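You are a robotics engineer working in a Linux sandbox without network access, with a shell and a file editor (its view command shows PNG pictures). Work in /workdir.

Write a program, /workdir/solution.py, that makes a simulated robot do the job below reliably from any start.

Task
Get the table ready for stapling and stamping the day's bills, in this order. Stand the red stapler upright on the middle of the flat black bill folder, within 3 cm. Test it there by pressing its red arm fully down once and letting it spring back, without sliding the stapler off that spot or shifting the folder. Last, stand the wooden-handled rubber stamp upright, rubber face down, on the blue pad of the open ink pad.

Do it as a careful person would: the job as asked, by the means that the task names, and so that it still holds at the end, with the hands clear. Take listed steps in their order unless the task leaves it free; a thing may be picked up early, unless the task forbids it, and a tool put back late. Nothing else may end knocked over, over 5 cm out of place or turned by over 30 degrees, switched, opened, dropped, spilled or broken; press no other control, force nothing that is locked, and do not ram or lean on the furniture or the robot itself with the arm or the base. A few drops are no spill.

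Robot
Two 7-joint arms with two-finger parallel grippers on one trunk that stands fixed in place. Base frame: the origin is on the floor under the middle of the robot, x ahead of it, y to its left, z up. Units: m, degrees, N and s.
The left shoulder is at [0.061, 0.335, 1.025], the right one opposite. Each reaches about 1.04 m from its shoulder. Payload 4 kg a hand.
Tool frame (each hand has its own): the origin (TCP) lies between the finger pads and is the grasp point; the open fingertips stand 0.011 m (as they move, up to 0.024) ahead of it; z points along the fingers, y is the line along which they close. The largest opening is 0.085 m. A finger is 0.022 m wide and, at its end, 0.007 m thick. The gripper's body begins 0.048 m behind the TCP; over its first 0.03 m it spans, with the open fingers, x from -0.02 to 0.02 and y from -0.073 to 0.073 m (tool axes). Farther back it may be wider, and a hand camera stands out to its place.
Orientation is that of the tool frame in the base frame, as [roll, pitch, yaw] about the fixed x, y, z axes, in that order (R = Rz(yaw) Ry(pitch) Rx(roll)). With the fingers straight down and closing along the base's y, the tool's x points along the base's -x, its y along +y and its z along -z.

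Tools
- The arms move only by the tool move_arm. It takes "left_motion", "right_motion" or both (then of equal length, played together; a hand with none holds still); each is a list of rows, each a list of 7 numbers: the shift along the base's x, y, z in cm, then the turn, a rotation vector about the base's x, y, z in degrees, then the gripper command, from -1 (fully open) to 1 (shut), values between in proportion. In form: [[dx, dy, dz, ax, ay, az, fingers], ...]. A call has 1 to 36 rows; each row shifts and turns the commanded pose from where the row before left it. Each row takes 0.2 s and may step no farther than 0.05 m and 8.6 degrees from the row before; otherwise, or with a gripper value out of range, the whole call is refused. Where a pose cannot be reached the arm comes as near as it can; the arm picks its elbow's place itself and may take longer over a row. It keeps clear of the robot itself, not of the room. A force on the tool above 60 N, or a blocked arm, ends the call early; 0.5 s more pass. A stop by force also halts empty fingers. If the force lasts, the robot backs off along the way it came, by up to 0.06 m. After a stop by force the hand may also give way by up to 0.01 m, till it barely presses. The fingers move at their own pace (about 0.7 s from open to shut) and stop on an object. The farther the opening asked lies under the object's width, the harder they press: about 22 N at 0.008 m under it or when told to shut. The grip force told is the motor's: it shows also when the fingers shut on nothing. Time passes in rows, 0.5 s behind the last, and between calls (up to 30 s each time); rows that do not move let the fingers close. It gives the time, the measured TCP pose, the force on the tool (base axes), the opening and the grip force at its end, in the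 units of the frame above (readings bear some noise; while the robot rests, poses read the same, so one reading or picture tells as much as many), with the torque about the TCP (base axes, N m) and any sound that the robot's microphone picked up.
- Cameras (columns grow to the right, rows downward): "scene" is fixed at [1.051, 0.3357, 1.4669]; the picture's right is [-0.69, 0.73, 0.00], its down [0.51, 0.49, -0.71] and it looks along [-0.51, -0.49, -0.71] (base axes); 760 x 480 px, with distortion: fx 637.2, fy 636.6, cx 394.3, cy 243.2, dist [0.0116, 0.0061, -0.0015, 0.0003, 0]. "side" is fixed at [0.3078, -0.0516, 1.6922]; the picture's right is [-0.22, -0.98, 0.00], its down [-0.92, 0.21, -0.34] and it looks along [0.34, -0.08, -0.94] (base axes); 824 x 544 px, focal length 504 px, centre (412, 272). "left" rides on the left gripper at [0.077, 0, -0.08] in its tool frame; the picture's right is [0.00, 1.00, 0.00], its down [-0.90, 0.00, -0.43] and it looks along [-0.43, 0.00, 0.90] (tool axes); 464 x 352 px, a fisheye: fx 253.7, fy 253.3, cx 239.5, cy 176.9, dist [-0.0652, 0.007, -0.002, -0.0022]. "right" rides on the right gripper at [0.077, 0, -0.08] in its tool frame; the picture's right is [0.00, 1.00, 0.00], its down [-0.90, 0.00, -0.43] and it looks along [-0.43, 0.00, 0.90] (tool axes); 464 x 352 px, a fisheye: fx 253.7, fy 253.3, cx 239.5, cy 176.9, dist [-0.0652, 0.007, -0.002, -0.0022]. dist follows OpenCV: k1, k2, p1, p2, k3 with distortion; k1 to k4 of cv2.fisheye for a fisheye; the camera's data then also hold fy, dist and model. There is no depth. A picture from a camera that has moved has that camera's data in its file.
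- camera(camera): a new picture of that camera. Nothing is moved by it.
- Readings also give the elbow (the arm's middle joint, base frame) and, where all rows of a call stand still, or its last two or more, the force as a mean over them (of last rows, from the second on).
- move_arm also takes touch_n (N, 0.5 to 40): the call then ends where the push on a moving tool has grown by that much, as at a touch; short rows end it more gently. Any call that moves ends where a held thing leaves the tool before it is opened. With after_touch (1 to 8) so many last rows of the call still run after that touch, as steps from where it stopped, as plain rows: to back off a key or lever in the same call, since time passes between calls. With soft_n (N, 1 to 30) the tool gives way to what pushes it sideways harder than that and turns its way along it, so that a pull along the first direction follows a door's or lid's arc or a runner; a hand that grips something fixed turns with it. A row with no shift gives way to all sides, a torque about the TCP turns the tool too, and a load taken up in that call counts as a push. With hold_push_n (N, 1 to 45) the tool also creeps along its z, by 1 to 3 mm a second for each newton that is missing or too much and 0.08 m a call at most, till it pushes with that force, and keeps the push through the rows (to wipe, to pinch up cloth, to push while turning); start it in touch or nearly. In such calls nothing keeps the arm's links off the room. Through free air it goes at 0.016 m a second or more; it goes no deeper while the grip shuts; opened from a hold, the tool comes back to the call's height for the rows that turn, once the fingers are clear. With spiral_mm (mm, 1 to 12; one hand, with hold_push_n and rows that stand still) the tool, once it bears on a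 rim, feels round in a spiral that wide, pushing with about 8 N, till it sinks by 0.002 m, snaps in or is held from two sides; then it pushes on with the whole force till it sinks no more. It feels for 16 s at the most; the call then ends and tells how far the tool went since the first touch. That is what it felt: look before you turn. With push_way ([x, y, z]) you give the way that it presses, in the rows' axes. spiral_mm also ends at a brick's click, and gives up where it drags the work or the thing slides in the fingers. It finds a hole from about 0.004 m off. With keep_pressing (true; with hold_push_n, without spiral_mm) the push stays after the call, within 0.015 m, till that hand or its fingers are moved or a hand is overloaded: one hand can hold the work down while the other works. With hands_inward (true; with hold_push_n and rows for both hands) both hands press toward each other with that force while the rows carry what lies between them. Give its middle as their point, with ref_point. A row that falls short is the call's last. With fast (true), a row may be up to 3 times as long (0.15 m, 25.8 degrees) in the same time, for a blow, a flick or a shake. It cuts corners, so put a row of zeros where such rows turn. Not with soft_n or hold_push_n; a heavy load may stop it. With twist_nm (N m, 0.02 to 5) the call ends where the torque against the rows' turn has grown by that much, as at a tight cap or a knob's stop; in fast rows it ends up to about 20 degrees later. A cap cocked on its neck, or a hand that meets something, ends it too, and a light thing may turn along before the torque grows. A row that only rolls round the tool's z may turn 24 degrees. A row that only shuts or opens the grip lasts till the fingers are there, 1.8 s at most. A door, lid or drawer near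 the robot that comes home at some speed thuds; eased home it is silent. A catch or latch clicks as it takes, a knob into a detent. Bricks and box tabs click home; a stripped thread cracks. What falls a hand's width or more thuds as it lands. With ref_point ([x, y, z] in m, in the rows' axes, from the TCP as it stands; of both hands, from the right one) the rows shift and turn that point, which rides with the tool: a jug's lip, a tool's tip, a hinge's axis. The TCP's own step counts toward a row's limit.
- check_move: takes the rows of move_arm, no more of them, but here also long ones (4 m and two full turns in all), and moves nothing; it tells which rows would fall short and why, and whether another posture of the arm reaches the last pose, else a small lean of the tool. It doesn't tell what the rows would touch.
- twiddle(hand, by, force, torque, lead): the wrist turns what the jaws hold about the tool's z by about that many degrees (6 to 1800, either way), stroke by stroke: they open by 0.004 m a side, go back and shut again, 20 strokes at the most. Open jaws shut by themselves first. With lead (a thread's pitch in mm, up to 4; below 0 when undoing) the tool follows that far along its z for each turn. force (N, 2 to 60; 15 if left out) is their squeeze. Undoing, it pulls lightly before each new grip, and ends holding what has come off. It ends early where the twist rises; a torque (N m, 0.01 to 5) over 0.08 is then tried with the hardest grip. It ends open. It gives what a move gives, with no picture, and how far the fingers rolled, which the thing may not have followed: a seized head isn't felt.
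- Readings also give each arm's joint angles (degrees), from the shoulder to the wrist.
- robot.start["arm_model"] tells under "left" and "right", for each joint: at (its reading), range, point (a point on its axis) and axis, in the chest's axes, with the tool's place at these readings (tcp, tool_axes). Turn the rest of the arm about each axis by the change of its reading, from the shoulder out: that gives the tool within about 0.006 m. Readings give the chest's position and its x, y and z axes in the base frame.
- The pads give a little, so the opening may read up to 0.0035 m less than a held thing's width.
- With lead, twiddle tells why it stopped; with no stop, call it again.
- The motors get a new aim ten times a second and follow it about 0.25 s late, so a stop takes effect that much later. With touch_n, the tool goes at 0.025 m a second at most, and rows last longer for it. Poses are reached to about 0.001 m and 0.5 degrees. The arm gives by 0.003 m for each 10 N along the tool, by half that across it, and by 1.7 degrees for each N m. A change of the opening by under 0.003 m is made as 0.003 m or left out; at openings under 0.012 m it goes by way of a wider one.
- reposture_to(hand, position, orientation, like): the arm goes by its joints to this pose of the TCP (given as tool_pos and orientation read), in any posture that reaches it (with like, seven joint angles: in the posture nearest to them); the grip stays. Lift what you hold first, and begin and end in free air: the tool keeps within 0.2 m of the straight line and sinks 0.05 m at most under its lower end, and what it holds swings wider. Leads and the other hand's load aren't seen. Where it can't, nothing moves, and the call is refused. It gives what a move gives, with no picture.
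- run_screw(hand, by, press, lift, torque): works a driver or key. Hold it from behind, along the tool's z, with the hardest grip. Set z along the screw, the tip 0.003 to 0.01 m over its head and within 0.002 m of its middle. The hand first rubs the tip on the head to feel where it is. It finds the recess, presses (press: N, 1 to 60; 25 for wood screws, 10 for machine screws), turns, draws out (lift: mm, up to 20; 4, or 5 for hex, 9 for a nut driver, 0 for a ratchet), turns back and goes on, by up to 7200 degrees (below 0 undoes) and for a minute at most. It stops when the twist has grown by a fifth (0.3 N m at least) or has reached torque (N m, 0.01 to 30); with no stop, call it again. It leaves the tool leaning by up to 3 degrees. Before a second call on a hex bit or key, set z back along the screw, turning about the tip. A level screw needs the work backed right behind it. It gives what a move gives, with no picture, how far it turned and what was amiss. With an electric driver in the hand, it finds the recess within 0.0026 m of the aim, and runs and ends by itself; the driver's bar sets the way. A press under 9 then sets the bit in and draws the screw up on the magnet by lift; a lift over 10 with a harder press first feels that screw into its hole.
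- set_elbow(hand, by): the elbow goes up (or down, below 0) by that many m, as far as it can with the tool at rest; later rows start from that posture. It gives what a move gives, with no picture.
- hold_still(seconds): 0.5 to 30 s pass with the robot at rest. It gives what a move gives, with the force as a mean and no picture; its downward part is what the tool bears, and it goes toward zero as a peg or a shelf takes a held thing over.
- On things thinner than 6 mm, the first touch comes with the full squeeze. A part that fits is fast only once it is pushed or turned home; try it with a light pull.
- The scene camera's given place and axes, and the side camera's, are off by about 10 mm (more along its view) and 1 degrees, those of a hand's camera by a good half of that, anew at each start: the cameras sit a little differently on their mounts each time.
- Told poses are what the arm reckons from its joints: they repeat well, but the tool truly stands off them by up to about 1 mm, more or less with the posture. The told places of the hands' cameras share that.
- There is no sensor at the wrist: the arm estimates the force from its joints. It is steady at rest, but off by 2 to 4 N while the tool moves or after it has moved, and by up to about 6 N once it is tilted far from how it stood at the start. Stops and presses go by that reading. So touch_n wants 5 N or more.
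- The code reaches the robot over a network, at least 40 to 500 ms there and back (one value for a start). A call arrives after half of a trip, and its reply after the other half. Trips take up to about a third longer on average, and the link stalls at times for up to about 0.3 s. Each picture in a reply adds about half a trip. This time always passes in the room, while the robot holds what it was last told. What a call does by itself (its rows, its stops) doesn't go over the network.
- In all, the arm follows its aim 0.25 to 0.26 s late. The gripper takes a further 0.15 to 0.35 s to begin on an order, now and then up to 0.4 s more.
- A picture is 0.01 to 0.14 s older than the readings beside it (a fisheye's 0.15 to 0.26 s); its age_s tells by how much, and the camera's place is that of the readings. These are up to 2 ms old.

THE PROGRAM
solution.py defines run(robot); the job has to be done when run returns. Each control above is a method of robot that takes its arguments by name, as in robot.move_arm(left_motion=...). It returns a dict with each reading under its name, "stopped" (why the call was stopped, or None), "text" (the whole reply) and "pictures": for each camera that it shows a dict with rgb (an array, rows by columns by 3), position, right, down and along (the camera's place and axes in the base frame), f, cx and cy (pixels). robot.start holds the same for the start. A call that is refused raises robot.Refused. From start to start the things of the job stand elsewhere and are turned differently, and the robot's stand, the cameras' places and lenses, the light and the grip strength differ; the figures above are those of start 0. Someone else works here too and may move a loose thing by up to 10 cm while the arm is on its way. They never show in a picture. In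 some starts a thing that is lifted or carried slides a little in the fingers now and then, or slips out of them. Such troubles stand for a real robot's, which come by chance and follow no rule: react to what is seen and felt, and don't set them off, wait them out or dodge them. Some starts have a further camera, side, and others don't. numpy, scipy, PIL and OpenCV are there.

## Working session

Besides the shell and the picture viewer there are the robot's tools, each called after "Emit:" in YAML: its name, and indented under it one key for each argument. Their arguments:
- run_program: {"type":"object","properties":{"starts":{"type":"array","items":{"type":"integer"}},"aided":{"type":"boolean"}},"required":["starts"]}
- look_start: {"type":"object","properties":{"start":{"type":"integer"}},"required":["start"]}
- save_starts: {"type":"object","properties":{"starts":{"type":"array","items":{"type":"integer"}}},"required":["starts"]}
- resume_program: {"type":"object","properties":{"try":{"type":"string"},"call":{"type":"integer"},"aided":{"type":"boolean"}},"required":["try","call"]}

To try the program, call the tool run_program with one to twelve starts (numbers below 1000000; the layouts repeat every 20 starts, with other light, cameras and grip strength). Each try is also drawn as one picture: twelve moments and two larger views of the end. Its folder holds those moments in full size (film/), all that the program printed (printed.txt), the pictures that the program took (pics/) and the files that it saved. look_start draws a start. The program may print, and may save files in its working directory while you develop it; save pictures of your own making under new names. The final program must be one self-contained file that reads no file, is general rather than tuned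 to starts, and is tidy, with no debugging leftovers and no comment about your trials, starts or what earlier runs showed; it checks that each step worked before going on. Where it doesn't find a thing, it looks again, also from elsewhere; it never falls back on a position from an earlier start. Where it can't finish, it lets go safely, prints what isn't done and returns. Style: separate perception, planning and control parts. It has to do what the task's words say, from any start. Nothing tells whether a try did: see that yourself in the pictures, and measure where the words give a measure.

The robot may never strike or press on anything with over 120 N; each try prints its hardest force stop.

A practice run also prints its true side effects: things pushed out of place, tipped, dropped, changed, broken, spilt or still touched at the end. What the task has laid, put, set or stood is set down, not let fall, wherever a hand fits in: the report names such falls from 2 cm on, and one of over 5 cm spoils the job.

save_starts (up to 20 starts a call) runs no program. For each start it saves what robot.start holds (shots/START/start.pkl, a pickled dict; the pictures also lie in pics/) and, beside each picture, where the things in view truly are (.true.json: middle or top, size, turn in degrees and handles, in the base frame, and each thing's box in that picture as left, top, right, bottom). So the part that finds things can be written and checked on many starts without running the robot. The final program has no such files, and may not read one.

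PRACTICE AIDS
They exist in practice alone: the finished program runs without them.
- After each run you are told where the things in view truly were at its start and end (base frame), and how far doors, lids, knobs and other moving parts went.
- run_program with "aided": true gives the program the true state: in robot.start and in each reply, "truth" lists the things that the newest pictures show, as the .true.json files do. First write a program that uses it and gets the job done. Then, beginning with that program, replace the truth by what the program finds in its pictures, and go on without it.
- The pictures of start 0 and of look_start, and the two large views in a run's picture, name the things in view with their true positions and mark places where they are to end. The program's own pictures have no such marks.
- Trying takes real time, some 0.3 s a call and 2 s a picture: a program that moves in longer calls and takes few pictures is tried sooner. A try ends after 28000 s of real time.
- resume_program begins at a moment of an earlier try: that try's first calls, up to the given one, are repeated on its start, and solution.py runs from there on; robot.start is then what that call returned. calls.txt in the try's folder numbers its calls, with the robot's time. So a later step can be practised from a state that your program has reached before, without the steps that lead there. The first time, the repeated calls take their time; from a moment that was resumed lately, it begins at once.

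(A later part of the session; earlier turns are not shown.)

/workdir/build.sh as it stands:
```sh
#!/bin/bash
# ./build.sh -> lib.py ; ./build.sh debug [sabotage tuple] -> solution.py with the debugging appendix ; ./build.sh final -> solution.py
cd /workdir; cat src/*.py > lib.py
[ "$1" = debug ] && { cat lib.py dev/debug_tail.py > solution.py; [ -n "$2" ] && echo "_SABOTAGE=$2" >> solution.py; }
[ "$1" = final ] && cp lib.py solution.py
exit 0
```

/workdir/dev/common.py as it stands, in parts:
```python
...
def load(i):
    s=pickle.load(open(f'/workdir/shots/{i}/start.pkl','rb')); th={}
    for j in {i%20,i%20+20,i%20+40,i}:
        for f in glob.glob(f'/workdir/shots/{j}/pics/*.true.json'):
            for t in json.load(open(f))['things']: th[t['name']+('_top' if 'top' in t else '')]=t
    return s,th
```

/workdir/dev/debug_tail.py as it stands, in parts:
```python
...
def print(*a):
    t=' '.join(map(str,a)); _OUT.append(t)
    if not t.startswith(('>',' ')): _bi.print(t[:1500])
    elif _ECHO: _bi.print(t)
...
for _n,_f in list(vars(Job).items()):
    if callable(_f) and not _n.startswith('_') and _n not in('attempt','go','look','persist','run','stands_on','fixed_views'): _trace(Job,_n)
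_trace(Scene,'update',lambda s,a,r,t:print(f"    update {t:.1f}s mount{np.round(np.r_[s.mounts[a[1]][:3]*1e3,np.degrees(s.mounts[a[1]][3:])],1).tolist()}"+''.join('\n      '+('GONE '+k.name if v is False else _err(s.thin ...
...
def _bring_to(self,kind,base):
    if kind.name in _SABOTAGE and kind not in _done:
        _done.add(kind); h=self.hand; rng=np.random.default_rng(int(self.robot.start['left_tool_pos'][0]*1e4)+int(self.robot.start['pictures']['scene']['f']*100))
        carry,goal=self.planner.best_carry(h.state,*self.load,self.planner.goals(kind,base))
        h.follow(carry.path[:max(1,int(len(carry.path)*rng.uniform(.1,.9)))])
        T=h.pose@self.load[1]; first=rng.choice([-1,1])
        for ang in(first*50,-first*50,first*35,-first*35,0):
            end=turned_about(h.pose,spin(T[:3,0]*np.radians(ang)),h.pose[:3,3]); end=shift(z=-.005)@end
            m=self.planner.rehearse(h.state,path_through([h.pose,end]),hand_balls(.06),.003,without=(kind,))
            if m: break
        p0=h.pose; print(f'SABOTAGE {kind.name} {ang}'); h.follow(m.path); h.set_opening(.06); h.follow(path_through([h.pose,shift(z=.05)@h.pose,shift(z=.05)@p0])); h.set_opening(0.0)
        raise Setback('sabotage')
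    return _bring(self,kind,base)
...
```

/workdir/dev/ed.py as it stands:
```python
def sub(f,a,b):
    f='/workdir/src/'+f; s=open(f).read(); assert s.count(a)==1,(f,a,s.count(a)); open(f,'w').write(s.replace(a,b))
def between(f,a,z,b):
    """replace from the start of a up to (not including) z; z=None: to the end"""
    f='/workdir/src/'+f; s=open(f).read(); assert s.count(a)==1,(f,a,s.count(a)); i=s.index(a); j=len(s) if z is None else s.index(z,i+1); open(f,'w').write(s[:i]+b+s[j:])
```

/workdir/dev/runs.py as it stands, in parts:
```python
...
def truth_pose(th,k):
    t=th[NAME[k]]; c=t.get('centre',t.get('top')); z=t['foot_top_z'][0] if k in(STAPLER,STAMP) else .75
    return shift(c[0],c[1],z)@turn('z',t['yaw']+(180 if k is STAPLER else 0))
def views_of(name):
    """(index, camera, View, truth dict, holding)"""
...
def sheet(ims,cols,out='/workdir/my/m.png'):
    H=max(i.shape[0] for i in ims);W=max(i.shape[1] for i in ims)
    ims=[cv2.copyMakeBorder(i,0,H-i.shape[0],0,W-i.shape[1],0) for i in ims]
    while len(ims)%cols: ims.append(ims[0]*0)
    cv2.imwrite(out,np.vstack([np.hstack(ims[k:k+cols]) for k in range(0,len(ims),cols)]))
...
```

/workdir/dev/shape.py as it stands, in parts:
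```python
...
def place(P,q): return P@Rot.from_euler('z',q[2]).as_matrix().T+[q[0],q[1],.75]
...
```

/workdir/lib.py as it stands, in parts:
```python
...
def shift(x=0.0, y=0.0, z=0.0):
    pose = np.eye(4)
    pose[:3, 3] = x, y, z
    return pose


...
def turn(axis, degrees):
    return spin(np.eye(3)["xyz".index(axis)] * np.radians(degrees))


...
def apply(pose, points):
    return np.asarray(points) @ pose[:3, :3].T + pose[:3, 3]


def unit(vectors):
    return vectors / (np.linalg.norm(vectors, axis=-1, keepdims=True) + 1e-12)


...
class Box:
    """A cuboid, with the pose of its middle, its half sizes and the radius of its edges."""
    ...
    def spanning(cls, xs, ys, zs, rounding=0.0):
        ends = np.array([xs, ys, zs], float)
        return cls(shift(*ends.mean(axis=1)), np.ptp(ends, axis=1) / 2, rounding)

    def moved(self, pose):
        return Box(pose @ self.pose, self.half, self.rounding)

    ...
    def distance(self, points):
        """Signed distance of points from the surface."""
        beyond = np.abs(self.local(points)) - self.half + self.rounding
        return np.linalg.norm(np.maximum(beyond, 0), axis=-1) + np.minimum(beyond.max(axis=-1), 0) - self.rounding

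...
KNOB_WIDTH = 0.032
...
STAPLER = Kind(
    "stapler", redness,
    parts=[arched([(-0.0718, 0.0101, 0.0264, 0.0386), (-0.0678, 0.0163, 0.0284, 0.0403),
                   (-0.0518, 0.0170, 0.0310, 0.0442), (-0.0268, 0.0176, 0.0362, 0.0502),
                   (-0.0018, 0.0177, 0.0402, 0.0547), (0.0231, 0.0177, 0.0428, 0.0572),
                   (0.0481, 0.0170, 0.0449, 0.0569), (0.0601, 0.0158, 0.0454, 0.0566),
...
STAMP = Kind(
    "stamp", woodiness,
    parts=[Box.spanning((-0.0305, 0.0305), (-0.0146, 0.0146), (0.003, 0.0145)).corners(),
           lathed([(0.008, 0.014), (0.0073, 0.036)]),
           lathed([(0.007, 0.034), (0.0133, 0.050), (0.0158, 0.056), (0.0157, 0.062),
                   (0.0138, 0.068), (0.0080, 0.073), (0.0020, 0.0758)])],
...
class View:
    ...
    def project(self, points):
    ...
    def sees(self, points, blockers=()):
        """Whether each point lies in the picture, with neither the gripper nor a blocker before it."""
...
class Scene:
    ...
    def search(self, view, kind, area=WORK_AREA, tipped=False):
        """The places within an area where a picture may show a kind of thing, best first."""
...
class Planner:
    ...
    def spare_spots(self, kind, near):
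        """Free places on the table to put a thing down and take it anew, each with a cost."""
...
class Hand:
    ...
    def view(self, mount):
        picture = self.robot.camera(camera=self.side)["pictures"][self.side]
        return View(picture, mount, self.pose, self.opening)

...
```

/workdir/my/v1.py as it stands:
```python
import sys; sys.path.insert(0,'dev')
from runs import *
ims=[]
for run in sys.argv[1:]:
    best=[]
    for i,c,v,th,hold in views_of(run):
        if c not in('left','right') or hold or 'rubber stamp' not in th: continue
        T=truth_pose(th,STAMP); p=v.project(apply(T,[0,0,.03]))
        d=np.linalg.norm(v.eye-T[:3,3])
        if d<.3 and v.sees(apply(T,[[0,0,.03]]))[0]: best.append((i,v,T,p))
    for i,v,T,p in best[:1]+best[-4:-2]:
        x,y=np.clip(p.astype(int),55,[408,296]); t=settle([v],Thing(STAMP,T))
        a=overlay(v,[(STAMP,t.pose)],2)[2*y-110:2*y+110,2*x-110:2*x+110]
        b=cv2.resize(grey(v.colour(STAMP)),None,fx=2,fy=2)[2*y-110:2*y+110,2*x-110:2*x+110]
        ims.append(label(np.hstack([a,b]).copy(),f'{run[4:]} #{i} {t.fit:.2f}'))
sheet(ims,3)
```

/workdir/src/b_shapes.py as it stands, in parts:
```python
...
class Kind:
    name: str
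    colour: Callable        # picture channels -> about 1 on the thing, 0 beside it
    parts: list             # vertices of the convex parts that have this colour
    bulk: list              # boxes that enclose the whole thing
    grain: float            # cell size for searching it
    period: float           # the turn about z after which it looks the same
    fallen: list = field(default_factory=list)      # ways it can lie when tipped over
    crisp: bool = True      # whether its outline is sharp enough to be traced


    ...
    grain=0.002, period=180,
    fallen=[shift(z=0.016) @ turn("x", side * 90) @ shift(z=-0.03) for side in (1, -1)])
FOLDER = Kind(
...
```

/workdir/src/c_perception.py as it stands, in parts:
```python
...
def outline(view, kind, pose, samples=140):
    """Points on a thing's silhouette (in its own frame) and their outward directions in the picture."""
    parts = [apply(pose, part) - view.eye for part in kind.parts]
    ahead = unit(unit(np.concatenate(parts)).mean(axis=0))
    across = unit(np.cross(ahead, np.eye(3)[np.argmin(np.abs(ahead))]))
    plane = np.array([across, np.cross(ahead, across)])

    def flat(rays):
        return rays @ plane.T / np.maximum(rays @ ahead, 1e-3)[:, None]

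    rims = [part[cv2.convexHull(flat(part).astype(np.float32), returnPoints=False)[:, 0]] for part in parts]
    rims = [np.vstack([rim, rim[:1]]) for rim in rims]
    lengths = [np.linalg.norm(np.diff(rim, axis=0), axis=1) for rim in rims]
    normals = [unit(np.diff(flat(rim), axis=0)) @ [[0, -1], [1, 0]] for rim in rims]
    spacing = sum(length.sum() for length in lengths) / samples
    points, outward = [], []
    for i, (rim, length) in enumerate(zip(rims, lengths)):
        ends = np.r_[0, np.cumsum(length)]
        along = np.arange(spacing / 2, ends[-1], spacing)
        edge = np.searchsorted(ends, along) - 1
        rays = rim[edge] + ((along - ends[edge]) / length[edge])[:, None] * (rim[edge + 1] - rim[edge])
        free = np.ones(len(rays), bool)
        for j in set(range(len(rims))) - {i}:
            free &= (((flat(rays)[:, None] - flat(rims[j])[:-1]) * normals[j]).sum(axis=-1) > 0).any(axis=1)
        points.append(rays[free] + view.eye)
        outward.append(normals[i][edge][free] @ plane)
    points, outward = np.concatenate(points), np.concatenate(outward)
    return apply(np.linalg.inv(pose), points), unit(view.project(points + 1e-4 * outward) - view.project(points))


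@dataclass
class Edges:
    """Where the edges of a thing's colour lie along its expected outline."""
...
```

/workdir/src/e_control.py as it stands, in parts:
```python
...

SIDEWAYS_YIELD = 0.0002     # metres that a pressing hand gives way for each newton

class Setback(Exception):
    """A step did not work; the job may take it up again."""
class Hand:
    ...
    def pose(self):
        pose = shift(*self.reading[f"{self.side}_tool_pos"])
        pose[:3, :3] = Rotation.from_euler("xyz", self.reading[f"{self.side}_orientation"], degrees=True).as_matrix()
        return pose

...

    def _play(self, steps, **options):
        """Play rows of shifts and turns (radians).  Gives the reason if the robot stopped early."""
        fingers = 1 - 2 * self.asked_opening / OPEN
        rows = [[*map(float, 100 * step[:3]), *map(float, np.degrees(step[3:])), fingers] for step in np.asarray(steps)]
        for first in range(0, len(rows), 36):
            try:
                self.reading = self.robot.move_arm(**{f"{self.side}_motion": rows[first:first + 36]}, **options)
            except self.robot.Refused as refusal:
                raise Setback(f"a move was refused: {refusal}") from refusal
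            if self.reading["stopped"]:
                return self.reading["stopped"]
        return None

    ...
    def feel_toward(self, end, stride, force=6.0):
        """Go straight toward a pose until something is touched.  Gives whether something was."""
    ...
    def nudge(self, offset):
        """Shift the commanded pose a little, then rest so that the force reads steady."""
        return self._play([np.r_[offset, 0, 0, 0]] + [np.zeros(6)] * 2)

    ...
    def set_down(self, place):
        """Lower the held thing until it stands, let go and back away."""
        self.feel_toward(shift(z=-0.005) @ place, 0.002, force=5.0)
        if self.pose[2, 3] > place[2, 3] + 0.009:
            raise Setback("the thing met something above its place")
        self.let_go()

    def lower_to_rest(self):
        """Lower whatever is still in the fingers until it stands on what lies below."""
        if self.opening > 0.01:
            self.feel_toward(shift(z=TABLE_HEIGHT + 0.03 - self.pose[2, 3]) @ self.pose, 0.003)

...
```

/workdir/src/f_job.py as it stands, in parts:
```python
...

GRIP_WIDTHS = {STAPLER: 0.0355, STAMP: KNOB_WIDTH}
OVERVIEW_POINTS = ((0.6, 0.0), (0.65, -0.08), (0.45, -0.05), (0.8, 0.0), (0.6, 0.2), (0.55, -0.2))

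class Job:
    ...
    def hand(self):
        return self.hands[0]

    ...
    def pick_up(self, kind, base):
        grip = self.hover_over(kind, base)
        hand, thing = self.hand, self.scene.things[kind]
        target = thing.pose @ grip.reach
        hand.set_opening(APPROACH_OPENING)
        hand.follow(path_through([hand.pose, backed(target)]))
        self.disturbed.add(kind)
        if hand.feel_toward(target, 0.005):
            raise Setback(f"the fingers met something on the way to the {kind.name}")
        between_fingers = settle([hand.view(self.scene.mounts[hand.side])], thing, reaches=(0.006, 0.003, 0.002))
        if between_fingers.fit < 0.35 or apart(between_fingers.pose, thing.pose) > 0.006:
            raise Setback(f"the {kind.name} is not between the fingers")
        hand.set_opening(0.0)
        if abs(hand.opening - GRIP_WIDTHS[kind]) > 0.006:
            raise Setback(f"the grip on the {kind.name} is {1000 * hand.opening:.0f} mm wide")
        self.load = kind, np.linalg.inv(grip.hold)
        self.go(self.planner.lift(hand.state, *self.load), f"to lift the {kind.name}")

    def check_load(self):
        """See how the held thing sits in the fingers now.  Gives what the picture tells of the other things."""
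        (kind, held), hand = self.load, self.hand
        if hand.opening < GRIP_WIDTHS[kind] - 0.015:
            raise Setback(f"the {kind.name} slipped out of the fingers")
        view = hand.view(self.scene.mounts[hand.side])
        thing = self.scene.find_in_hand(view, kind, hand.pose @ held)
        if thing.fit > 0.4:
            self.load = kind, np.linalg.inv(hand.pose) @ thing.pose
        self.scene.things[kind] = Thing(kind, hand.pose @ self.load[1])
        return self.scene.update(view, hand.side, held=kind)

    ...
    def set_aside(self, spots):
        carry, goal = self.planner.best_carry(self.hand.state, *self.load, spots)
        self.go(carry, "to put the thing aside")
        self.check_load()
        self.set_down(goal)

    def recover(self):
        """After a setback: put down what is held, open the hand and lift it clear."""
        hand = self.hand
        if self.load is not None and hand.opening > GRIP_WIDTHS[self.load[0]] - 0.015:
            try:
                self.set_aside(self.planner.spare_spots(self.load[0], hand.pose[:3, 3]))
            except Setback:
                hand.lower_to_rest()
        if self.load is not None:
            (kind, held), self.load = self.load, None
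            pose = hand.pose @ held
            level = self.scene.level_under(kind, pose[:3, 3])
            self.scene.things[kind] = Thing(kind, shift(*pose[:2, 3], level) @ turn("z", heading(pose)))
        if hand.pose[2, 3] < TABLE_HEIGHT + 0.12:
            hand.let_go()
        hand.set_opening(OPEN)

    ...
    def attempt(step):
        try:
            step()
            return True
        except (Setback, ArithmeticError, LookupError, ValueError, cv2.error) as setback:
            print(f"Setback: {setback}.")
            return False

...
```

View /workdir/my/m.png

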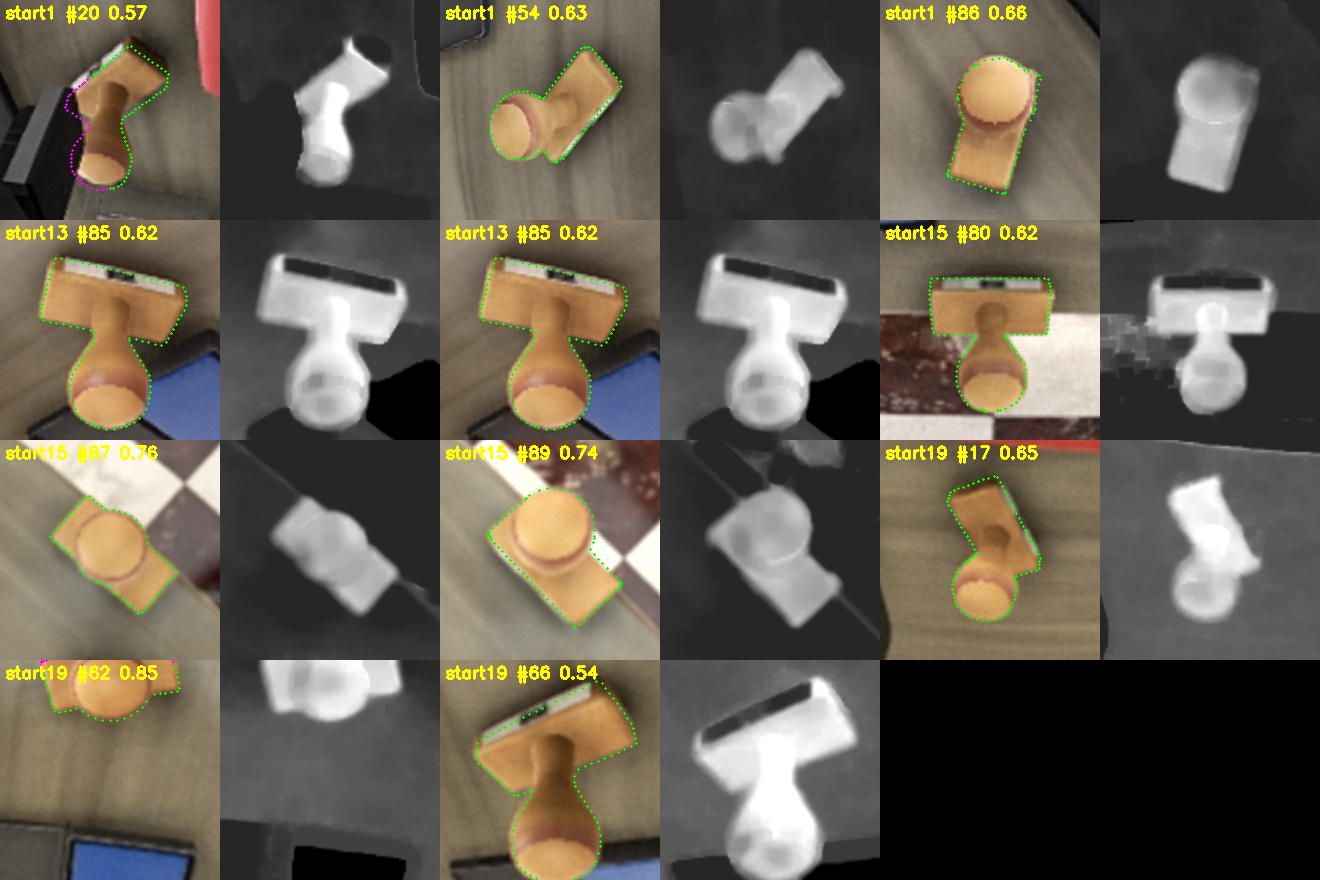

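```bash
cd /workdir && export OMP_NUM_THREADS=1 OPENBLAS_NUM_THREADS=1 && cat > my/v2.py <<'EOF'
import sys; sys.path.insert(0,'dev')
from runs import *
ims={1:[],-1:[]}
for run in sorted(os.path.basename(d) for d in glob.glob('runs/011_*')):
    for i,c,v,th,hold in views_of(run):
        if c not in('left','right') or hold or 'rubber stamp' not in th: continue
        T=truth_pose(th,STAMP); e=apply(np.linalg.inv(T),v.eye)
        if np.linalg.norm(e)<.28 and abs(e[1])>.45*np.linalg.norm(e):
            s=int(np.sign(e[1])); X,Z=np.meshgrid(np.linspace(-.04,.04,200),np.linspace(.025,-.008,82))
            P=apply(T,np.dstack([X,np.full_like(X,s*.0148),Z]))
            if v.sees(P[::10,::10]).all():
                px=v.project(P).astype(np.float32); ims[s].append(cv2.remap(np.ascontiguousarray(v.raw[...,::-1]),px[...,0],px[...,1],cv2.INTER_CUBIC))
print({k:len(v) for k,v in ims.items()})
pad=lambda l:(l+[np.zeros((82,200,3),np.uint8)]*12)[:12]
sheet(pad(ims[1])+pad(ims[-1]),6)
EOF
python my/v2.py
```

```text
{1: 2, -1: 8}
```

View /workdir/my/m.png

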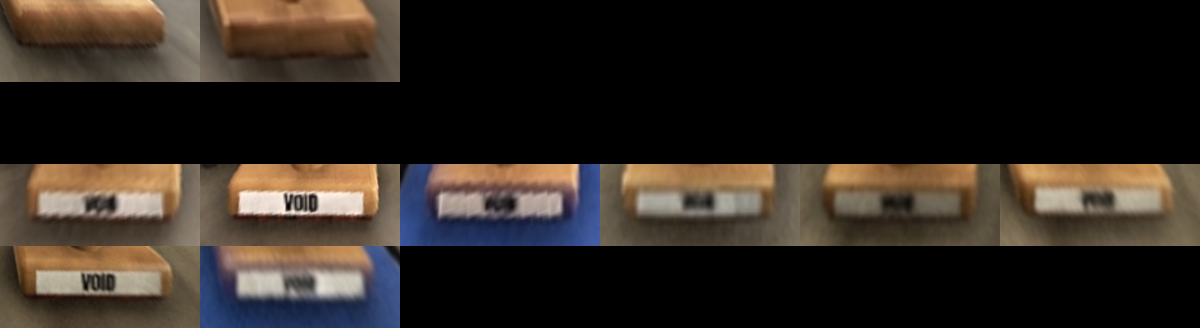

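```bash
cd /workdir && export OMP_NUM_THREADS=1 OPENBLAS_NUM_THREADS=1 && python - <<'EOF'
import sys; sys.path.insert(0,'dev')
from ed import *
sub('b_shapes.py','''    crisp: bool = True      # whether its outline is sharp enough to be traced
''','''    labels: list = field(default_factory=list)      # boxes in which a label may cover the colour
    crisp: bool = True      # whether its outline is sharp enough to be traced
''')
sub('b_shapes.py','''    fallen=[shift(z=0.016) @ turn("x", side * 90) @ shift(z=-0.03) for side in (1, -1)])''','''    fallen=[shift(z=0.016) @ turn("x", side * 90) @ shift(z=-0.03) for side in (1, -1)],
    labels=[Box.spanning((-0.027, 0.027), (-0.016, 0.016), (0, 0.01))])''')
sub('c_perception.py','''    points, outward = np.concatenate(points), np.concatenate(outward)
    return apply(np.linalg.inv(pose), points), unit(view.project(points + 1e-4 * outward) - view.project(points))
''','''    points, outward = np.concatenate(points), np.concatenate(outward)
    for label in kind.labels:
        bare = label.moved(pose).distance(points) > 0
        points, outward = points[bare], outward[bare]
    return apply(np.linalg.inv(pose), points), unit(view.project(points + 1e-4 * outward) - view.project(points))
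''')
EOF
./build.sh; python my/v1.py 011_start1 011_start13 011_start15 011_start19; cat dev/replay_views.py
```

```text
"""Feed the hand pictures of a run to Scene.update, as the run did, and print the errors."""
from runs import *
import time
def err(t,th):
    x=th.get(NAME[t.kind]); c=np.array(x.get('centre',x.get('top'))); zc={STAPLER:.016,STAMP:.039,FOLDER:.006,PAD:.014}.get(t.kind,0); d=(apply(t.pose,[0,0,zc])-c)*1e3
    return f"{t.kind.name[:7]}({d[0]:.0f},{d[1]:.0f},{d[2]:.0f}/{wrap(heading(t.pose)-x['yaw']-180*(t.kind is STAPLER),t.kind.period):.0f}) f{t.fit:.2f} v{len(t.views)}"
def replay(name,last=999,out=print):
    S=Scene(); txt=open(f'/workdir/runs/{name}/debug.txt').read()
    used={int(n) for n in re.findall(r'#(\d+) camera \w+\n    update',txt)}
    i0=txt.rindex('survey',0,txt.index('> place_stapler'))
    for k in KINDS:
        m=re.findall(k.name+r'@\((.*?),(.*?),(.*?)\) h(\S+)',txt[:txt.index('> place_stapler')])
        if m: x,y,z,h=map(float,m[-1]); S.things[k]=Thing(k,shift(x,y,z)@turn('z',h))
    for i,c,v,th,hold in views_of(name):
        if hold or i>last: break
        if i in used:
            v.mount=S.mounts[c]; t=time.time(); r=S.update(v,c)
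            out(f'{name} #{i} {time.time()-t:.1f}s',np.round(np.r_[v.mount[:3]*1e3,np.degrees(v.mount[3:])],1).tolist(),'  '.join('GONE '+k.name if x is False else err(S.things[k],th) for k,x in r.items() if x is not None))
    return S
if __name__=='__main__':
    for n in sys.argv[1:]: replay(n)
```

View /workdir/my/m.png

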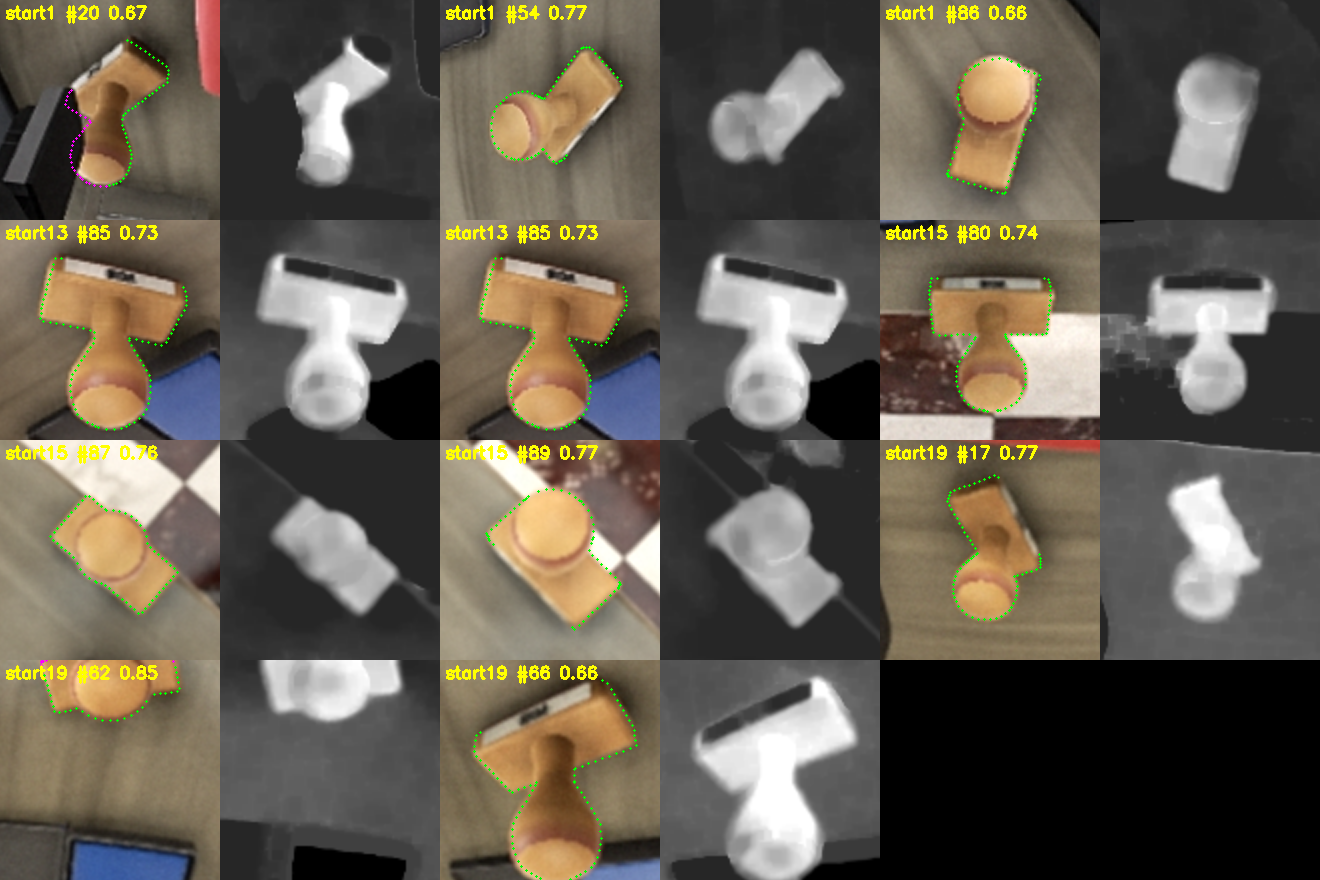

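```bash
cd /workdir && grep -h "in hand" runs/00[678]*/debug.txt runs/01*/debug.txt | sed 's/.*s \(sta[a-z]*\)@.*\(fit[0-9.]*\).*\(ERR[^ ]*\).*\(moved.*\)/\1 \2 \3 \4/' | awk '{print}' | python3 -c "
import sys,re
for l in sys.stdin:
    m=re.search(r'moved(\[.*?\]) turned(\[.*?\])',l); a,b=eval(m[1]),eval(m[2])
    if max(map(abs,a))>3.5 or max(map(abs,b))>5 or float(re.search('fit([0-9.]*)',l)[1])<.6: print(l,end='')
"; grep -h " g[12][0-9] " runs/00[678]*/debug.txt runs/01*/debug.txt | grep -o "w0\.[0-9]\{3\}" | sort | uniq -c
```

```text
stamp fit0.97 ERR(-1,2,-4)/-1 moved[-1.7, 0.5, -4.7] turned[-1.6, -0.1, -0.3]
stamp fit0.96 ERR(0,-0,-1)/-1 moved[-0.1, 0.2, 4.6] turned[-0.1, 1.4, -0.5]
stapler fit0.89 ERR(1,-1,1)/0 moved[0.1, 1.2, -4.0] turned[1.0, -0.2, -0.0]
stapler fit0.87 ERR(1,-2,1)/-1 moved[-0.4, 0.1, -5.4] turned[-0.2, 0.6, -0.4]
stamp fit0.85 ERR(1,-1,-2)/1 moved[-0.3, -0.1, -5.0] turned[-0.6, 0.4, 0.7]
stamp fit0.99 ERR(-1,1,-5)/1 moved[-2.3, 4.4, -4.9] turned[1.3, -0.0, 2.0]
stapler fit0.97 ERR(-1,-2,3)/0 moved[-1.3, 0.1, 3.7] turned[0.5, 0.9, 0.4]
stamp fit0.64 ERR(-1,0,-12)/2 moved[-3.0, 0.3, -12.0] turned[-0.2, 0.5, 6.0]
stamp fit0.88 ERR(-2,1,-4)/-1 moved[-1.3, -0.5, -4.1] turned[-2.3, 0.2, -1.1]
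stamp fit0.97 ERR(1,2,-0)/1 moved[1.0, -0.6, 4.1] turned[0.2, -1.8, 2.0]
stapler fit0.93 ERR(1,0,3)/-1 moved[1.9, 8.2, -35.7] turned[2.2, -2.0, -0.1]
stamp fit0.91 ERR(-0,1,-5)/-0 moved[-0.2, 0.2, -6.1] turned[0.6, -1.5, 0.4]
stamp fit0.92 ERR(1,-1,-0)/-2 moved[0.4, 0.1, 4.9] turned[1.4, -0.6, -1.2]
stamp fit0.78 ERR(-0,1,1)/-2 moved[2.8, 4.3, 1.0] turned[3.2, -3.4, -3.3]
stamp fit0.85 ERR(0,-3,-3)/-0 moved[-0.1, 2.1, -1.9] turned[5.3, 0.6, -1.1]
    318 w0.000
      5 w0.029
     44 w0.030
      4 w0.031
    109 w0.034
     30 w0.035
```

```bash
cd /workdir && for s in 12 14 19; do grep -A5 "> set_down" runs/011_start$s/debug.txt | cut -c1-200; done; grep -B3 -A12 "ERR(-1,0,-12)" runs/0*/debug.txt | cut -c1-220
```

```text
> set_down ['']
  #29 t62.3 move_arm left n4  pos[0.3824, -0.0518, 0.8153] rpy[180.0, 2.0, -86.0] F[-0.3, 1.8, -2.8] w0.0347 g36  
  #30 t64.6 move_arm left n11 {'touch_n': 5.0} pos[0.3823, -0.0534, 0.8056] rpy[180.0, 3.0, -86.0] F[-0.3, 1.0, -1.1] w0.0347 g35 stopped in row 8 (left hand): the force on the tool changed by as much
  #31 t66.1 move_arm left n8 {'touch_n': 5.0} pos[0.3831, -0.0519, 0.8056] rpy[179.0, 2.0, -86.0] F[-0.9, 1.2, -2.6] w0.0347 g36 stopped in row 4 (left hand): the force on the tool changed by as much 
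  #32 t67.5 move_arm left n1  pos[0.3829, -0.0529, 0.8047] rpy[179.0, 2.0, -86.0] F[-1.1, 1.1, -1.1] w0.0640 g0  
  #33 t70.0 move_arm left n9  pos[0.3836, -0.0569, 0.9005] rpy[179.0, 2.0, -86.0] F[-1.6, 0.2, -1.7] w0.0640 g0  
--
> set_down ['']
  #77 t151.4 move_arm right n4  pos[0.7256, -0.2113, 0.8382] rpy[-179.0, -10.0, -49.0] F[0.3, -0.1, 1.1] w0.0307 g36  
  #78 t154.4 move_arm right n11 {'touch_n': 5.0} pos[0.7265, -0.2113, 0.8244] rpy[-179.0, -10.0, -49.0] F[0.1, 1.0, 2.4] w0.0307 g36 stopped in row 11 (right hand): the force on the tool changed by as
  #79 t156.2 move_arm right n5 {'touch_n': 5.0} pos[0.7267, -0.2115, 0.8243] rpy[-179.0, -10.0, -50.0] F[0.3, 0.9, 2.4] w0.0307 g35 stopped in row 5 (right hand): the force on the tool changed by as m
  #80 t157.7 move_arm right n1  pos[0.7267, -0.2115, 0.8243] rpy[-179.0, -10.0, -50.0] F[0.2, 0.9, 1.9] w0.0640 g0  
  #81 t160.2 move_arm right n9  pos[0.7155, -0.2002, 0.9181] rpy[-179.0, -10.0, -50.0] F[0.4, 0.9, -0.1] w0.0640 g0  
> set_down ['']
  #29 t64.9 move_arm left n5  pos[0.571, -0.0099, 0.819] rpy[179.0, -36.0, -86.0] F[-0.3, -0.9, -2.2] w0.0351 g26  
  #30 t67.2 move_arm left n11 {'touch_n': 5.0} pos[0.57, -0.009, 0.8107] rpy[179.0, -36.0, -86.0] F[1.8, -0.4, -1.4] w0.0351 g26 stopped in row 7 (left hand): the force on the tool changed by as much 
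  #31 t68.7 move_arm left n9 {'touch_n': 5.0} pos[0.571, -0.01, 0.8108] rpy[179.0, -36.0, -86.0] F[0.7, -0.3, -0.2] w0.0351 g26 stopped in row 3 (left hand): the force on the tool changed by as much a
  #32 t70.4 move_arm left n1  pos[0.5707, -0.0093, 0.8104] rpy[179.0, -35.0, -86.0] F[0.3, -1.1, -0.6] w0.0636 g0  
  #33 t73.0 move_arm left n9  pos[0.5684, 0.046, 0.8886] rpy[179.0, -35.0, -86.0] F[-0.3, -2.0, -1.7] w0.0636 g0  
--
> set_down ['']
  #76 t147.4 move_arm left n4  pos[0.897, -0.0899, 0.8406] rpy[178.0, -48.0, -40.0] F[-2.4, -0.1, 0.2] w0.0308 g26  
  #77 t150.4 move_arm left n11 {'touch_n': 5.0} pos[0.8974, -0.0898, 0.8235] rpy[179.0, -48.0, -40.0] F[-2.8, 0.5, 3.1] w0.0308 g25  
  #78 t152.0 move_arm left n1  pos[0.8972, -0.0898, 0.8216] rpy[179.0, -48.0, -40.0] F[-1.8, -0.0, 1.3] w0.0644 g0  
  #79 t154.6 move_arm left n9  pos[0.845, -0.0418, 0.8856] rpy[179.0, -48.0, -40.0] F[-0.3, -0.7, -0.2] w0.0644 g0  
  #80 t156.0 move_arm left n1  pos[0.845, -0.0421, 0.8848] rpy[179.0, -48.0, -40.0] F[-0.6, -1.0, 0.1] w0.0853 g0  
> set_down ['']
  #30 t63.7 move_arm left n4  pos[0.3251, -0.1087, 0.8165] rpy[180.0, 10.0, 95.0] F[0.0, -0.7, -2.2] w0.0348 g33  
  #31 t66.4 move_arm left n11 {'touch_n': 5.0} pos[0.3251, -0.1087, 0.8029] rpy[-180.0, 10.0, 95.0] F[-0.1, -0.2, -2.8] w0.0348 g33 stopped in row 10 (left hand): the force on the tool changed by as m
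  #32 t67.7 move_arm left n5 {'touch_n': 5.0} pos[0.3252, -0.109, 0.8029] rpy[-180.0, 10.0, 95.0] F[-0.6, 0.2, -2.9] w0.0348 g32 stopped in row 4 (left hand): the force on the tool changed by as much 
  #33 t68.8 move_arm left n1  pos[0.3253, -0.1091, 0.8031] rpy[-180.0, 10.0, 95.0] F[-0.7, 0.6, -0.9] w0.0639 g0  
  #34 t71.2 move_arm left n9  pos[0.325, -0.0916, 0.8963] rpy[-180.0, 10.0, 95.0] F[-0.3, -0.6, 0.5] w0.0639 g0  
--
> set_down ['']
  #76 t140.6 move_arm left n5  pos[0.6748, -0.2124, 0.8357] rpy[-176.0, 28.0, 146.0] F[0.4, -0.6, -0.1] w0.0303 g34  
  #77 t143.3 move_arm left n11 {'touch_n': 5.0} pos[0.6745, -0.213, 0.8238] rpy[-175.0, 28.0, 147.0] F[-0.7, 0.6, 1.0] w0.0303 g33 stopped in row 11 (left hand): the force on the tool changed by as mu
  #78 t145.1 move_arm left n6 {'touch_n': 5.0} pos[0.6748, -0.2123, 0.8237] rpy[-175.0, 28.0, 147.0] F[-0.4, 0.3, 0.9] w0.0303 g33 stopped in row 6 (left hand): the force on the tool changed by as muc
  #79 t146.4 move_arm left n1  pos[0.6749, -0.2124, 0.8236] rpy[-176.0, 27.0, 147.0] F[-0.4, -0.2, 0.3] w0.0639 g0  
  #80 t148.8 move_arm left n9  pos[0.6422, -0.1833, 0.9081] rpy[-176.0, 27.0, 147.0] F[0.9, -2.1, 0.3] w0.0639 g0  
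runs/010_start9/debug.txt-> bring_to ['stamp', 'ink pad']
runs/010_start9/debug.txt-> check_load []
runs/010_start9/debug.txt-  #136 camera left
runs/010_start9/debug.txt:    in hand 0.1s stamp@(0.547,-0.177,0.773) h75 tilt0 fit0.64 sh0.25 m0.00 ERR(-1,0,-12)/2 ttilt0 moved[-3.0, 0.3, -12.0] turned[-0.2, 0.5, 6.0]
runs/010_start9/debug.txt-    update 0.0s mount[-0.5, -0.9, 7.6, -0.1, 0.2, 0.2]
runs/010_start9/debug.txt-      ink pad@(0.747,-0.187,0.750) h73 tilt0 fit0.90 sh1.00 m0.00 ERR(-0,-0,0)/0 ttiltNone
runs/010_start9/debug.txt-  #137 t252.1 move_arm left n14  pos[0.7491, -0.1878, 0.8565] rpy[-179.0, -40.0, -23.0] F[-1.9, 0.5, 0.1] w0.0301 g44  
runs/010_start9/debug.txt-> check_load []
runs/010_start9/debug.txt-  #138 camera left
runs/010_start9/debug.txt-    in hand 0.1s stamp@(0.749,-0.188,0.781) h73 tilt1 fit0.85 sh0.28 m0.00 ERR(1,-1,-15)/2 ttilt1 moved[2.4, -0.8, -3.5] turned[-0.0, -0.5, -0.4]
runs/010_start9/debug.txt-    update 0.0s mount[-0.5, -0.9, 7.6, -0.1, 0.2, 0.2]
runs/010_start9/debug.txt-> set_down ['']
runs/010_start9/debug.txt-  #139 t253.4 move_arm left n3  pos[0.7472, -0.1867, 0.854] rpy[-180.0, -40.0, -23.0] F[-1.4, 0.6, -0.1] w0.0301 g44  
runs/010_start9/debug.txt-  #140 t256.2 move_arm left n11 {'touch_n': 5.0} pos[0.7475, -0.1868, 0.8354] rpy[-180.0, -40.0, -22.0] F[-1.7, 1.4, 1.1] w0.0301 g44  
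runs/010_start9/debug.txt-  #141 t257.6 move_arm left n1  pos[0.7475, -0.1868, 0.8355] rpy[-180.0, -40.0, -22.0] F[-1.6, 1.4, 1.4] w0.0644 g0  
runs/010_start9/debug.txt-  #142 t259.9 move_arm left n9  pos[0.6915, -0.1638, 0.9081] rpy[-180.0, -40.0, -22.0] F[-1.1, 1.9, -0.1] w0.0644 g0  
```

```bash
cd /workdir && export OMP_NUM_THREADS=1 OPENBLAS_NUM_THREADS=1 && python - <<'EOF'
import sys; sys.path.insert(0,'dev')
from ed import *
sub('e_control.py','''        self.feel_toward(shift(z=-0.005) @ place, 0.002, force=5.0)
        if self.pose[2, 3] > place[2, 3] + 0.009:
''','''        if not self.feel_toward(shift(z=-0.022) @ place, 0.002, force=5.0):
            raise Setback("the thing met nothing to stand on")
        if self.pose[2, 3] > place[2, 3] + 0.009:
''')
sub('e_control.py','''    def _play(self, steps, **options):''','''    def holds(self, kind):
        return abs(self.opening - GRIP_WIDTHS[kind]) < 0.0065

    def _play(self, steps, **options):''')
sub('e_control.py','''SIDEWAYS_YIELD = 0.0002 ''','''GRIP_WIDTHS = {STAPLER: 0.035, STAMP: 0.031}
SIDEWAYS_YIELD = 0.0002 ''')
sub('f_job.py','''GRIP_WIDTHS = {STAPLER: 0.0355, STAMP: KNOB_WIDTH}
''','')
sub('f_job.py','''        if abs(hand.opening - GRIP_WIDTHS[kind]) > 0.006:''','''        if not hand.holds(kind):''')
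sub('f_job.py','''        if hand.opening < GRIP_WIDTHS[kind] - 0.015:
            raise Setback(f"the {kind.name} slipped''','''        if not hand.holds(kind):
            raise Setback(f"the {kind.name} slipped''')
between('f_job.py','''        if self.load is not None and hand.opening > GRIP''','''            (kind, held), self.load = self.load, None''','''        hand.nudge(np.zeros(3))
        if self.load is not None and hand.holds(self.load[0]):
            self.attempt(lambda: self.set_aside(self.planner.spare_spots(self.load[0], hand.pose[:3, 3])))
        if self.load is not None:
            hand.lower_to_rest()
''')
EOF
sed -i 's/for ang in(first\*50,-first\*50,first\*35,-first\*35,0):/for ang in[s*a for a in((72,65,58,50,35) if kind is STAPLER else (50,35)) for s in(first,-first)]+[0]:/' dev/debug_tail.py
sed -i "s/not in('attempt',/not in('attempt','holds',/" dev/debug_tail.py
./build.sh debug "('stapler','stamp')" && python -c "import solution"
```

```text
(no output)
```

Emit:
run_program:
  starts: [4,21,25,33,37,38]
  aided: true

```text
start 4: the program ran to its end; ended at 297 s after 140 calls; force stops 0; side effects: none; picture: runs/012_start4/film.png
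truly, at the start (base frame, m): stapler middle [0.574, 0.04, 0.766], turned -90.0 degrees; bill folder middle [0.349, -0.05, 0.756], turned -176.0 degrees; stapler arm middle [0.574, 0.039, 0.791], turned to -0.0 degrees (shut 0.0, open 9.0); rubber stamp middle [0.678, -0.023, 0.789], turned -155.0 degrees; ink pad top [0.652, -0.132, 0.764], turned -166.0 degrees; napkin dispenser middle [0.499, -0.235, 0.817], turned 166.0 degrees; small potted tree middle [0.539, -0.355, 0.892], turned -180.0 degrees; ink pad middle [0.661, -0.167, 0.758], turned -166.0 degrees
truly, at the end (base frame, m): stapler middle [0.35, -0.051, 0.778], turned -87.0 degrees; bill folder middle [0.349, -0.05, 0.756], turned -176.0 degrees; stapler arm middle [0.35, -0.052, 0.803], turned to -0.0 degrees (shut 0.0, open 9.0); rubber stamp middle [0.65, -0.132, 0.803], turned 11.0 degrees; ink pad top [0.652, -0.132, 0.764], turned -166.0 degrees; small potted tree middle [0.539, -0.355, 0.892], turned -180.0 degrees; napkin dispenser middle [0.499, -0.235, 0.817], turned 166.0 degrees
truly, parts that move: stapler arm turns from 0 (shut) to 9 (open) degrees: -0 at the start, -0 to 9 on the way, -0 at the end
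SABOTAGE stapler -65
Setback: sabotage.
SABOTAGE stamp -50
Setback: sabotage.
The job is done.

start 21: the program ran to its end; ended at 239 s after 118 calls; force stops 0; side effects: none; picture: runs/012_start21/film.png
truly, at the start (base frame, m): stapler middle [0.684, 0.093, 0.766], turned -45.0 degrees; bill folder middle [0.589, -0.129, 0.756], turned -131.0 degrees; stapler arm middle [0.685, 0.092, 0.791], turned to -0.0 degrees (shut 0.0, open 9.0); rubber stamp middle [0.704, -0.022, 0.789], turned -92.0 degrees; ink pad top [0.892, 0.053, 0.764], turned 144.0 degrees; napkin dispenser middle [0.826, -0.154, 0.817], turned -149.0 degrees
truly, at the end (base frame, m): stapler middle [0.563, 0.022, 0.772], turned -47.0 degrees; bill folder middle [0.585, -0.132, 0.756], turned -129.0 degrees; stapler arm middle [0.571, 0.028, 0.795], turned to -0.0 degrees (shut 0.0, open 9.0); rubber stamp middle [0.704, -0.022, 0.789], turned -92.0 degrees; ink pad top [0.892, 0.053, 0.764], turned 144.0 degrees
truly, parts that move: stapler arm turns from 0 (shut) to 9 (open) degrees: -0 at the start, -0 to -0 on the way, -0 at the end
SABOTAGE stapler -72
Setback: sabotage.
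Setback: the stapler still lies on its side.
Setback: there is no clear way to the stapler.
Setback: there is no clear way to the stapler.
Setback: there is no clear way to the stapler.
Setback: there is no clear way to the stapler.
Setback: there is no clear way to the stapler.
Not done: standing the stapler on the folder; testing the stapler; checking the stapler's place; standing the stamp on the ink pad.

start 25: the program ran to its end; ended at 295 s after 143 calls; force stops 0; side effects: none; picture: runs/012_start25/film.png
truly, at the start (base frame, m): stapler middle [0.6, 0.042, 0.766], turned -90.0 degrees; bill folder middle [0.375, -0.048, 0.756], turned -176.0 degrees; stapler arm middle [0.6, 0.041, 0.791], turned to -0.0 degrees (shut 0.0, open 9.0); rubber stamp middle [0.581, -0.099, 0.789], turned 82.0 degrees; ink pad top [0.734, -0.023, 0.764], turned 178.0 degrees; napkin dispenser middle [0.525, -0.233, 0.817], turned 166.0 degrees; small potted tree middle [0.565, -0.353, 0.892], turned -180.0 degrees; ink pad middle [0.733, -0.059, 0.758], turned 178.0 degrees
truly, at the end (base frame, m): stapler middle [0.377, -0.048, 0.778], turned -101.0 degrees; bill folder middle [0.375, -0.049, 0.756], turned -176.0 degrees; stapler arm middle [0.377, -0.049, 0.803], turned to -0.0 degrees (shut 0.0, open 9.0); rubber stamp middle [0.735, -0.022, 0.803], turned 173.0 degrees; ink pad top [0.734, -0.023, 0.764], turned 178.0 degrees; small potted tree middle [0.565, -0.353, 0.892], turned -180.0 degrees; napkin dispenser middle [0.525, -0.233, 0.817], turned 166.0 degrees
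truly, parts that move: stapler arm turns from 0 (shut) to 9 (open) degrees: -0 at the start, -0 to 9 on the way, -0 at the end
Setback: the stapler is not between the fingers.
SABOTAGE stapler -58
Setback: sabotage.
Setback: the left hand did not finish a move: stopped in row 6 (left hand): the held thing left the tool; the commanded pose is now the measured one.
The job is done.

start 33: the program ran to its end; ended at 165 s after 91 calls; force stops 0; side effects: stapler was let fall 4 cm into its place; picture: runs/012_start33/film.png
truly, at the start (base frame, m): stapler middle [0.6, 0.066, 0.766], turned -90.0 degrees; bill folder middle [0.375, -0.024, 0.756], turned -176.0 degrees; stapler arm middle [0.6, 0.065, 0.791], turned to -0.0 degrees (shut 0.0, open 9.0); rubber stamp middle [0.614, -0.074, 0.789], turned -147.0 degrees; ink pad top [0.72, -0.088, 0.764], turned 180.0 degrees; napkin dispenser middle [0.525, -0.209, 0.817], turned 166.0 degrees; small potted tree middle [0.565, -0.329, 0.892], turned -180.0 degrees; ink pad middle [0.72, -0.124, 0.758], turned 180.0 degrees
truly, at the end (base frame, m): stapler middle [0.504, 0.042, 0.766], turned -69.0 degrees; bill folder middle [0.375, -0.024, 0.756], turned -176.0 degrees; stapler arm middle [0.505, 0.04, 0.791], turned to -0.0 degrees (shut 0.0, open 9.0); rubber stamp middle [0.614, -0.074, 0.789], turned -147.0 degrees; ink pad top [0.72, -0.088, 0.764], turned 180.0 degrees; small potted tree middle [0.565, -0.329, 0.892], turned -180.0 degrees; napkin dispenser middle [0.525, -0.209, 0.817], turned 166.0 degrees
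truly, parts that move: stapler arm turns from 0 (shut) to 9 (open) degrees: -0 at the start, -0 to -0 on the way, -0 at the end
Setback: the fingers met something on the way to the stapler.
Setback: the left hand did not finish a move: stopped in row 6 (left hand): the held thing left the tool; the commanded pose is now the measured one.
SABOTAGE stapler -72
Setback: the left hand did not finish a move: it fell short.
Setback: the left hand did not finish a move: it fell short.
Setback: the left hand did not finish a move: it fell short.
Setback: the left hand did not finish a move: it fell short.
Setback: the left hand did not finish a move: it fell short.
Setback: the left hand did not finish a move: it fell short.
Setback: the left hand did not finish a move: it fell short.
Setback: the left hand did not finish a move: it fell short.
Setback: the left hand did not finish a move: it fell short.
Setback: the left hand did not finish a move: it fell short.
Not done: standing the stapler on the folder; testing the stapler; checking the stapler's place; standing the stamp on the ink pad.

start 37: the program ran to its end; ended at 235 s after 102 calls; force stops 0; side effects: none; picture: runs/012_start37/film.png
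truly, at the start (base frame, m): stapler middle [0.55, 0.038, 0.766], turned -90.0 degrees; bill folder middle [0.325, -0.052, 0.756], turned -176.0 degrees; stapler arm middle [0.55, 0.036, 0.791], turned to -0.0 degrees (shut 0.0, open 9.0); rubber stamp middle [0.657, -0.003, 0.789], turned 4.0 degrees; ink pad top [0.651, -0.157, 0.764], turned 153.0 degrees; small potted tree middle [0.515, -0.357, 0.892], turned 180.0 degrees; napkin dispenser middle [0.475, -0.237, 0.817], turned 166.0 degrees; ink pad middle [0.635, -0.189, 0.758], turned 153.0 degrees
truly, at the end (base frame, m): stapler middle [0.417, -0.044, 0.773], turned -84.0 degrees; bill folder middle [0.324, -0.052, 0.756], turned -176.0 degrees; stapler arm middle [0.432, -0.044, 0.794], turned to -0.0 degrees (shut 0.0, open 9.0); rubber stamp middle [0.657, -0.003, 0.789], turned 4.0 degrees; ink pad top [0.651, -0.157, 0.764], turned 153.0 degrees; small potted tree middle [0.515, -0.357, 0.892], turned 180.0 degrees; napkin dispenser middle [0.475, -0.237, 0.817], turned 166.0 degrees
truly, parts that move: stapler arm turns from 0 (shut) to 9 (open) degrees: -0 at the start, -0 to -0 on the way, -0 at the end
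Setback: the stapler is not between the fingers.
SABOTAGE stapler -72
Setback: sabotage.
Setback: there is no clear way to the stapler.
Setback: there is no clear way to the stapler.
Setback: there is no clear way to the stapler.
Setback: there is no clear way to the stapler.
Setback: there is no clear way to the stapler.
Not done: standing the stapler on the folder; testing the stapler; checking the stapler's place; standing the stamp on the ink pad.

start 38: the program ran to its end; ended at 318 s after 163 calls; force stops 0; side effects: none; picture: runs/012_start38/film.png
truly, at the start (base frame, m): stapler middle [0.637, 0.04, 0.766], turned -90.0 degrees; bill folder middle [0.412, -0.05, 0.756], turned -176.0 degrees; stapler arm middle [0.637, 0.038, 0.791], turned to -0.0 degrees (shut 0.0, open 9.0); rubber stamp middle [0.635, -0.081, 0.789], turned -135.0 degrees; ink pad top [0.77, -0.117, 0.764], turned 2.0 degrees; napkin dispenser middle [0.562, -0.235, 0.817], turned 166.0 degrees; small potted tree middle [0.602, -0.355, 0.892], turned 180.0 degrees
truly, at the end (base frame, m): stapler middle [0.41, -0.049, 0.778], turned -86.0 degrees; bill folder middle [0.413, -0.051, 0.756], turned -176.0 degrees; stapler arm middle [0.411, -0.05, 0.803], turned to -0.0 degrees (shut 0.0, open 9.0); rubber stamp middle [0.771, -0.115, 0.803], turned -180.0 degrees; ink pad top [0.77, -0.117, 0.764], turned 2.0 degrees; small potted tree middle [0.602, -0.355, 0.892], turned 180.0 degrees; napkin dispenser middle [0.562, -0.235, 0.817], turned 166.0 degrees
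truly, parts that move: stapler arm turns from 0 (shut) to 9 (open) degrees: -0 at the start, -0 to 9 on the way, -0 at the end
SABOTAGE stapler -72
Setback: sabotage.
Setback: the stapler still lies on its side.
SABOTAGE stamp -35
Setback: sabotage.
The job is done.
```

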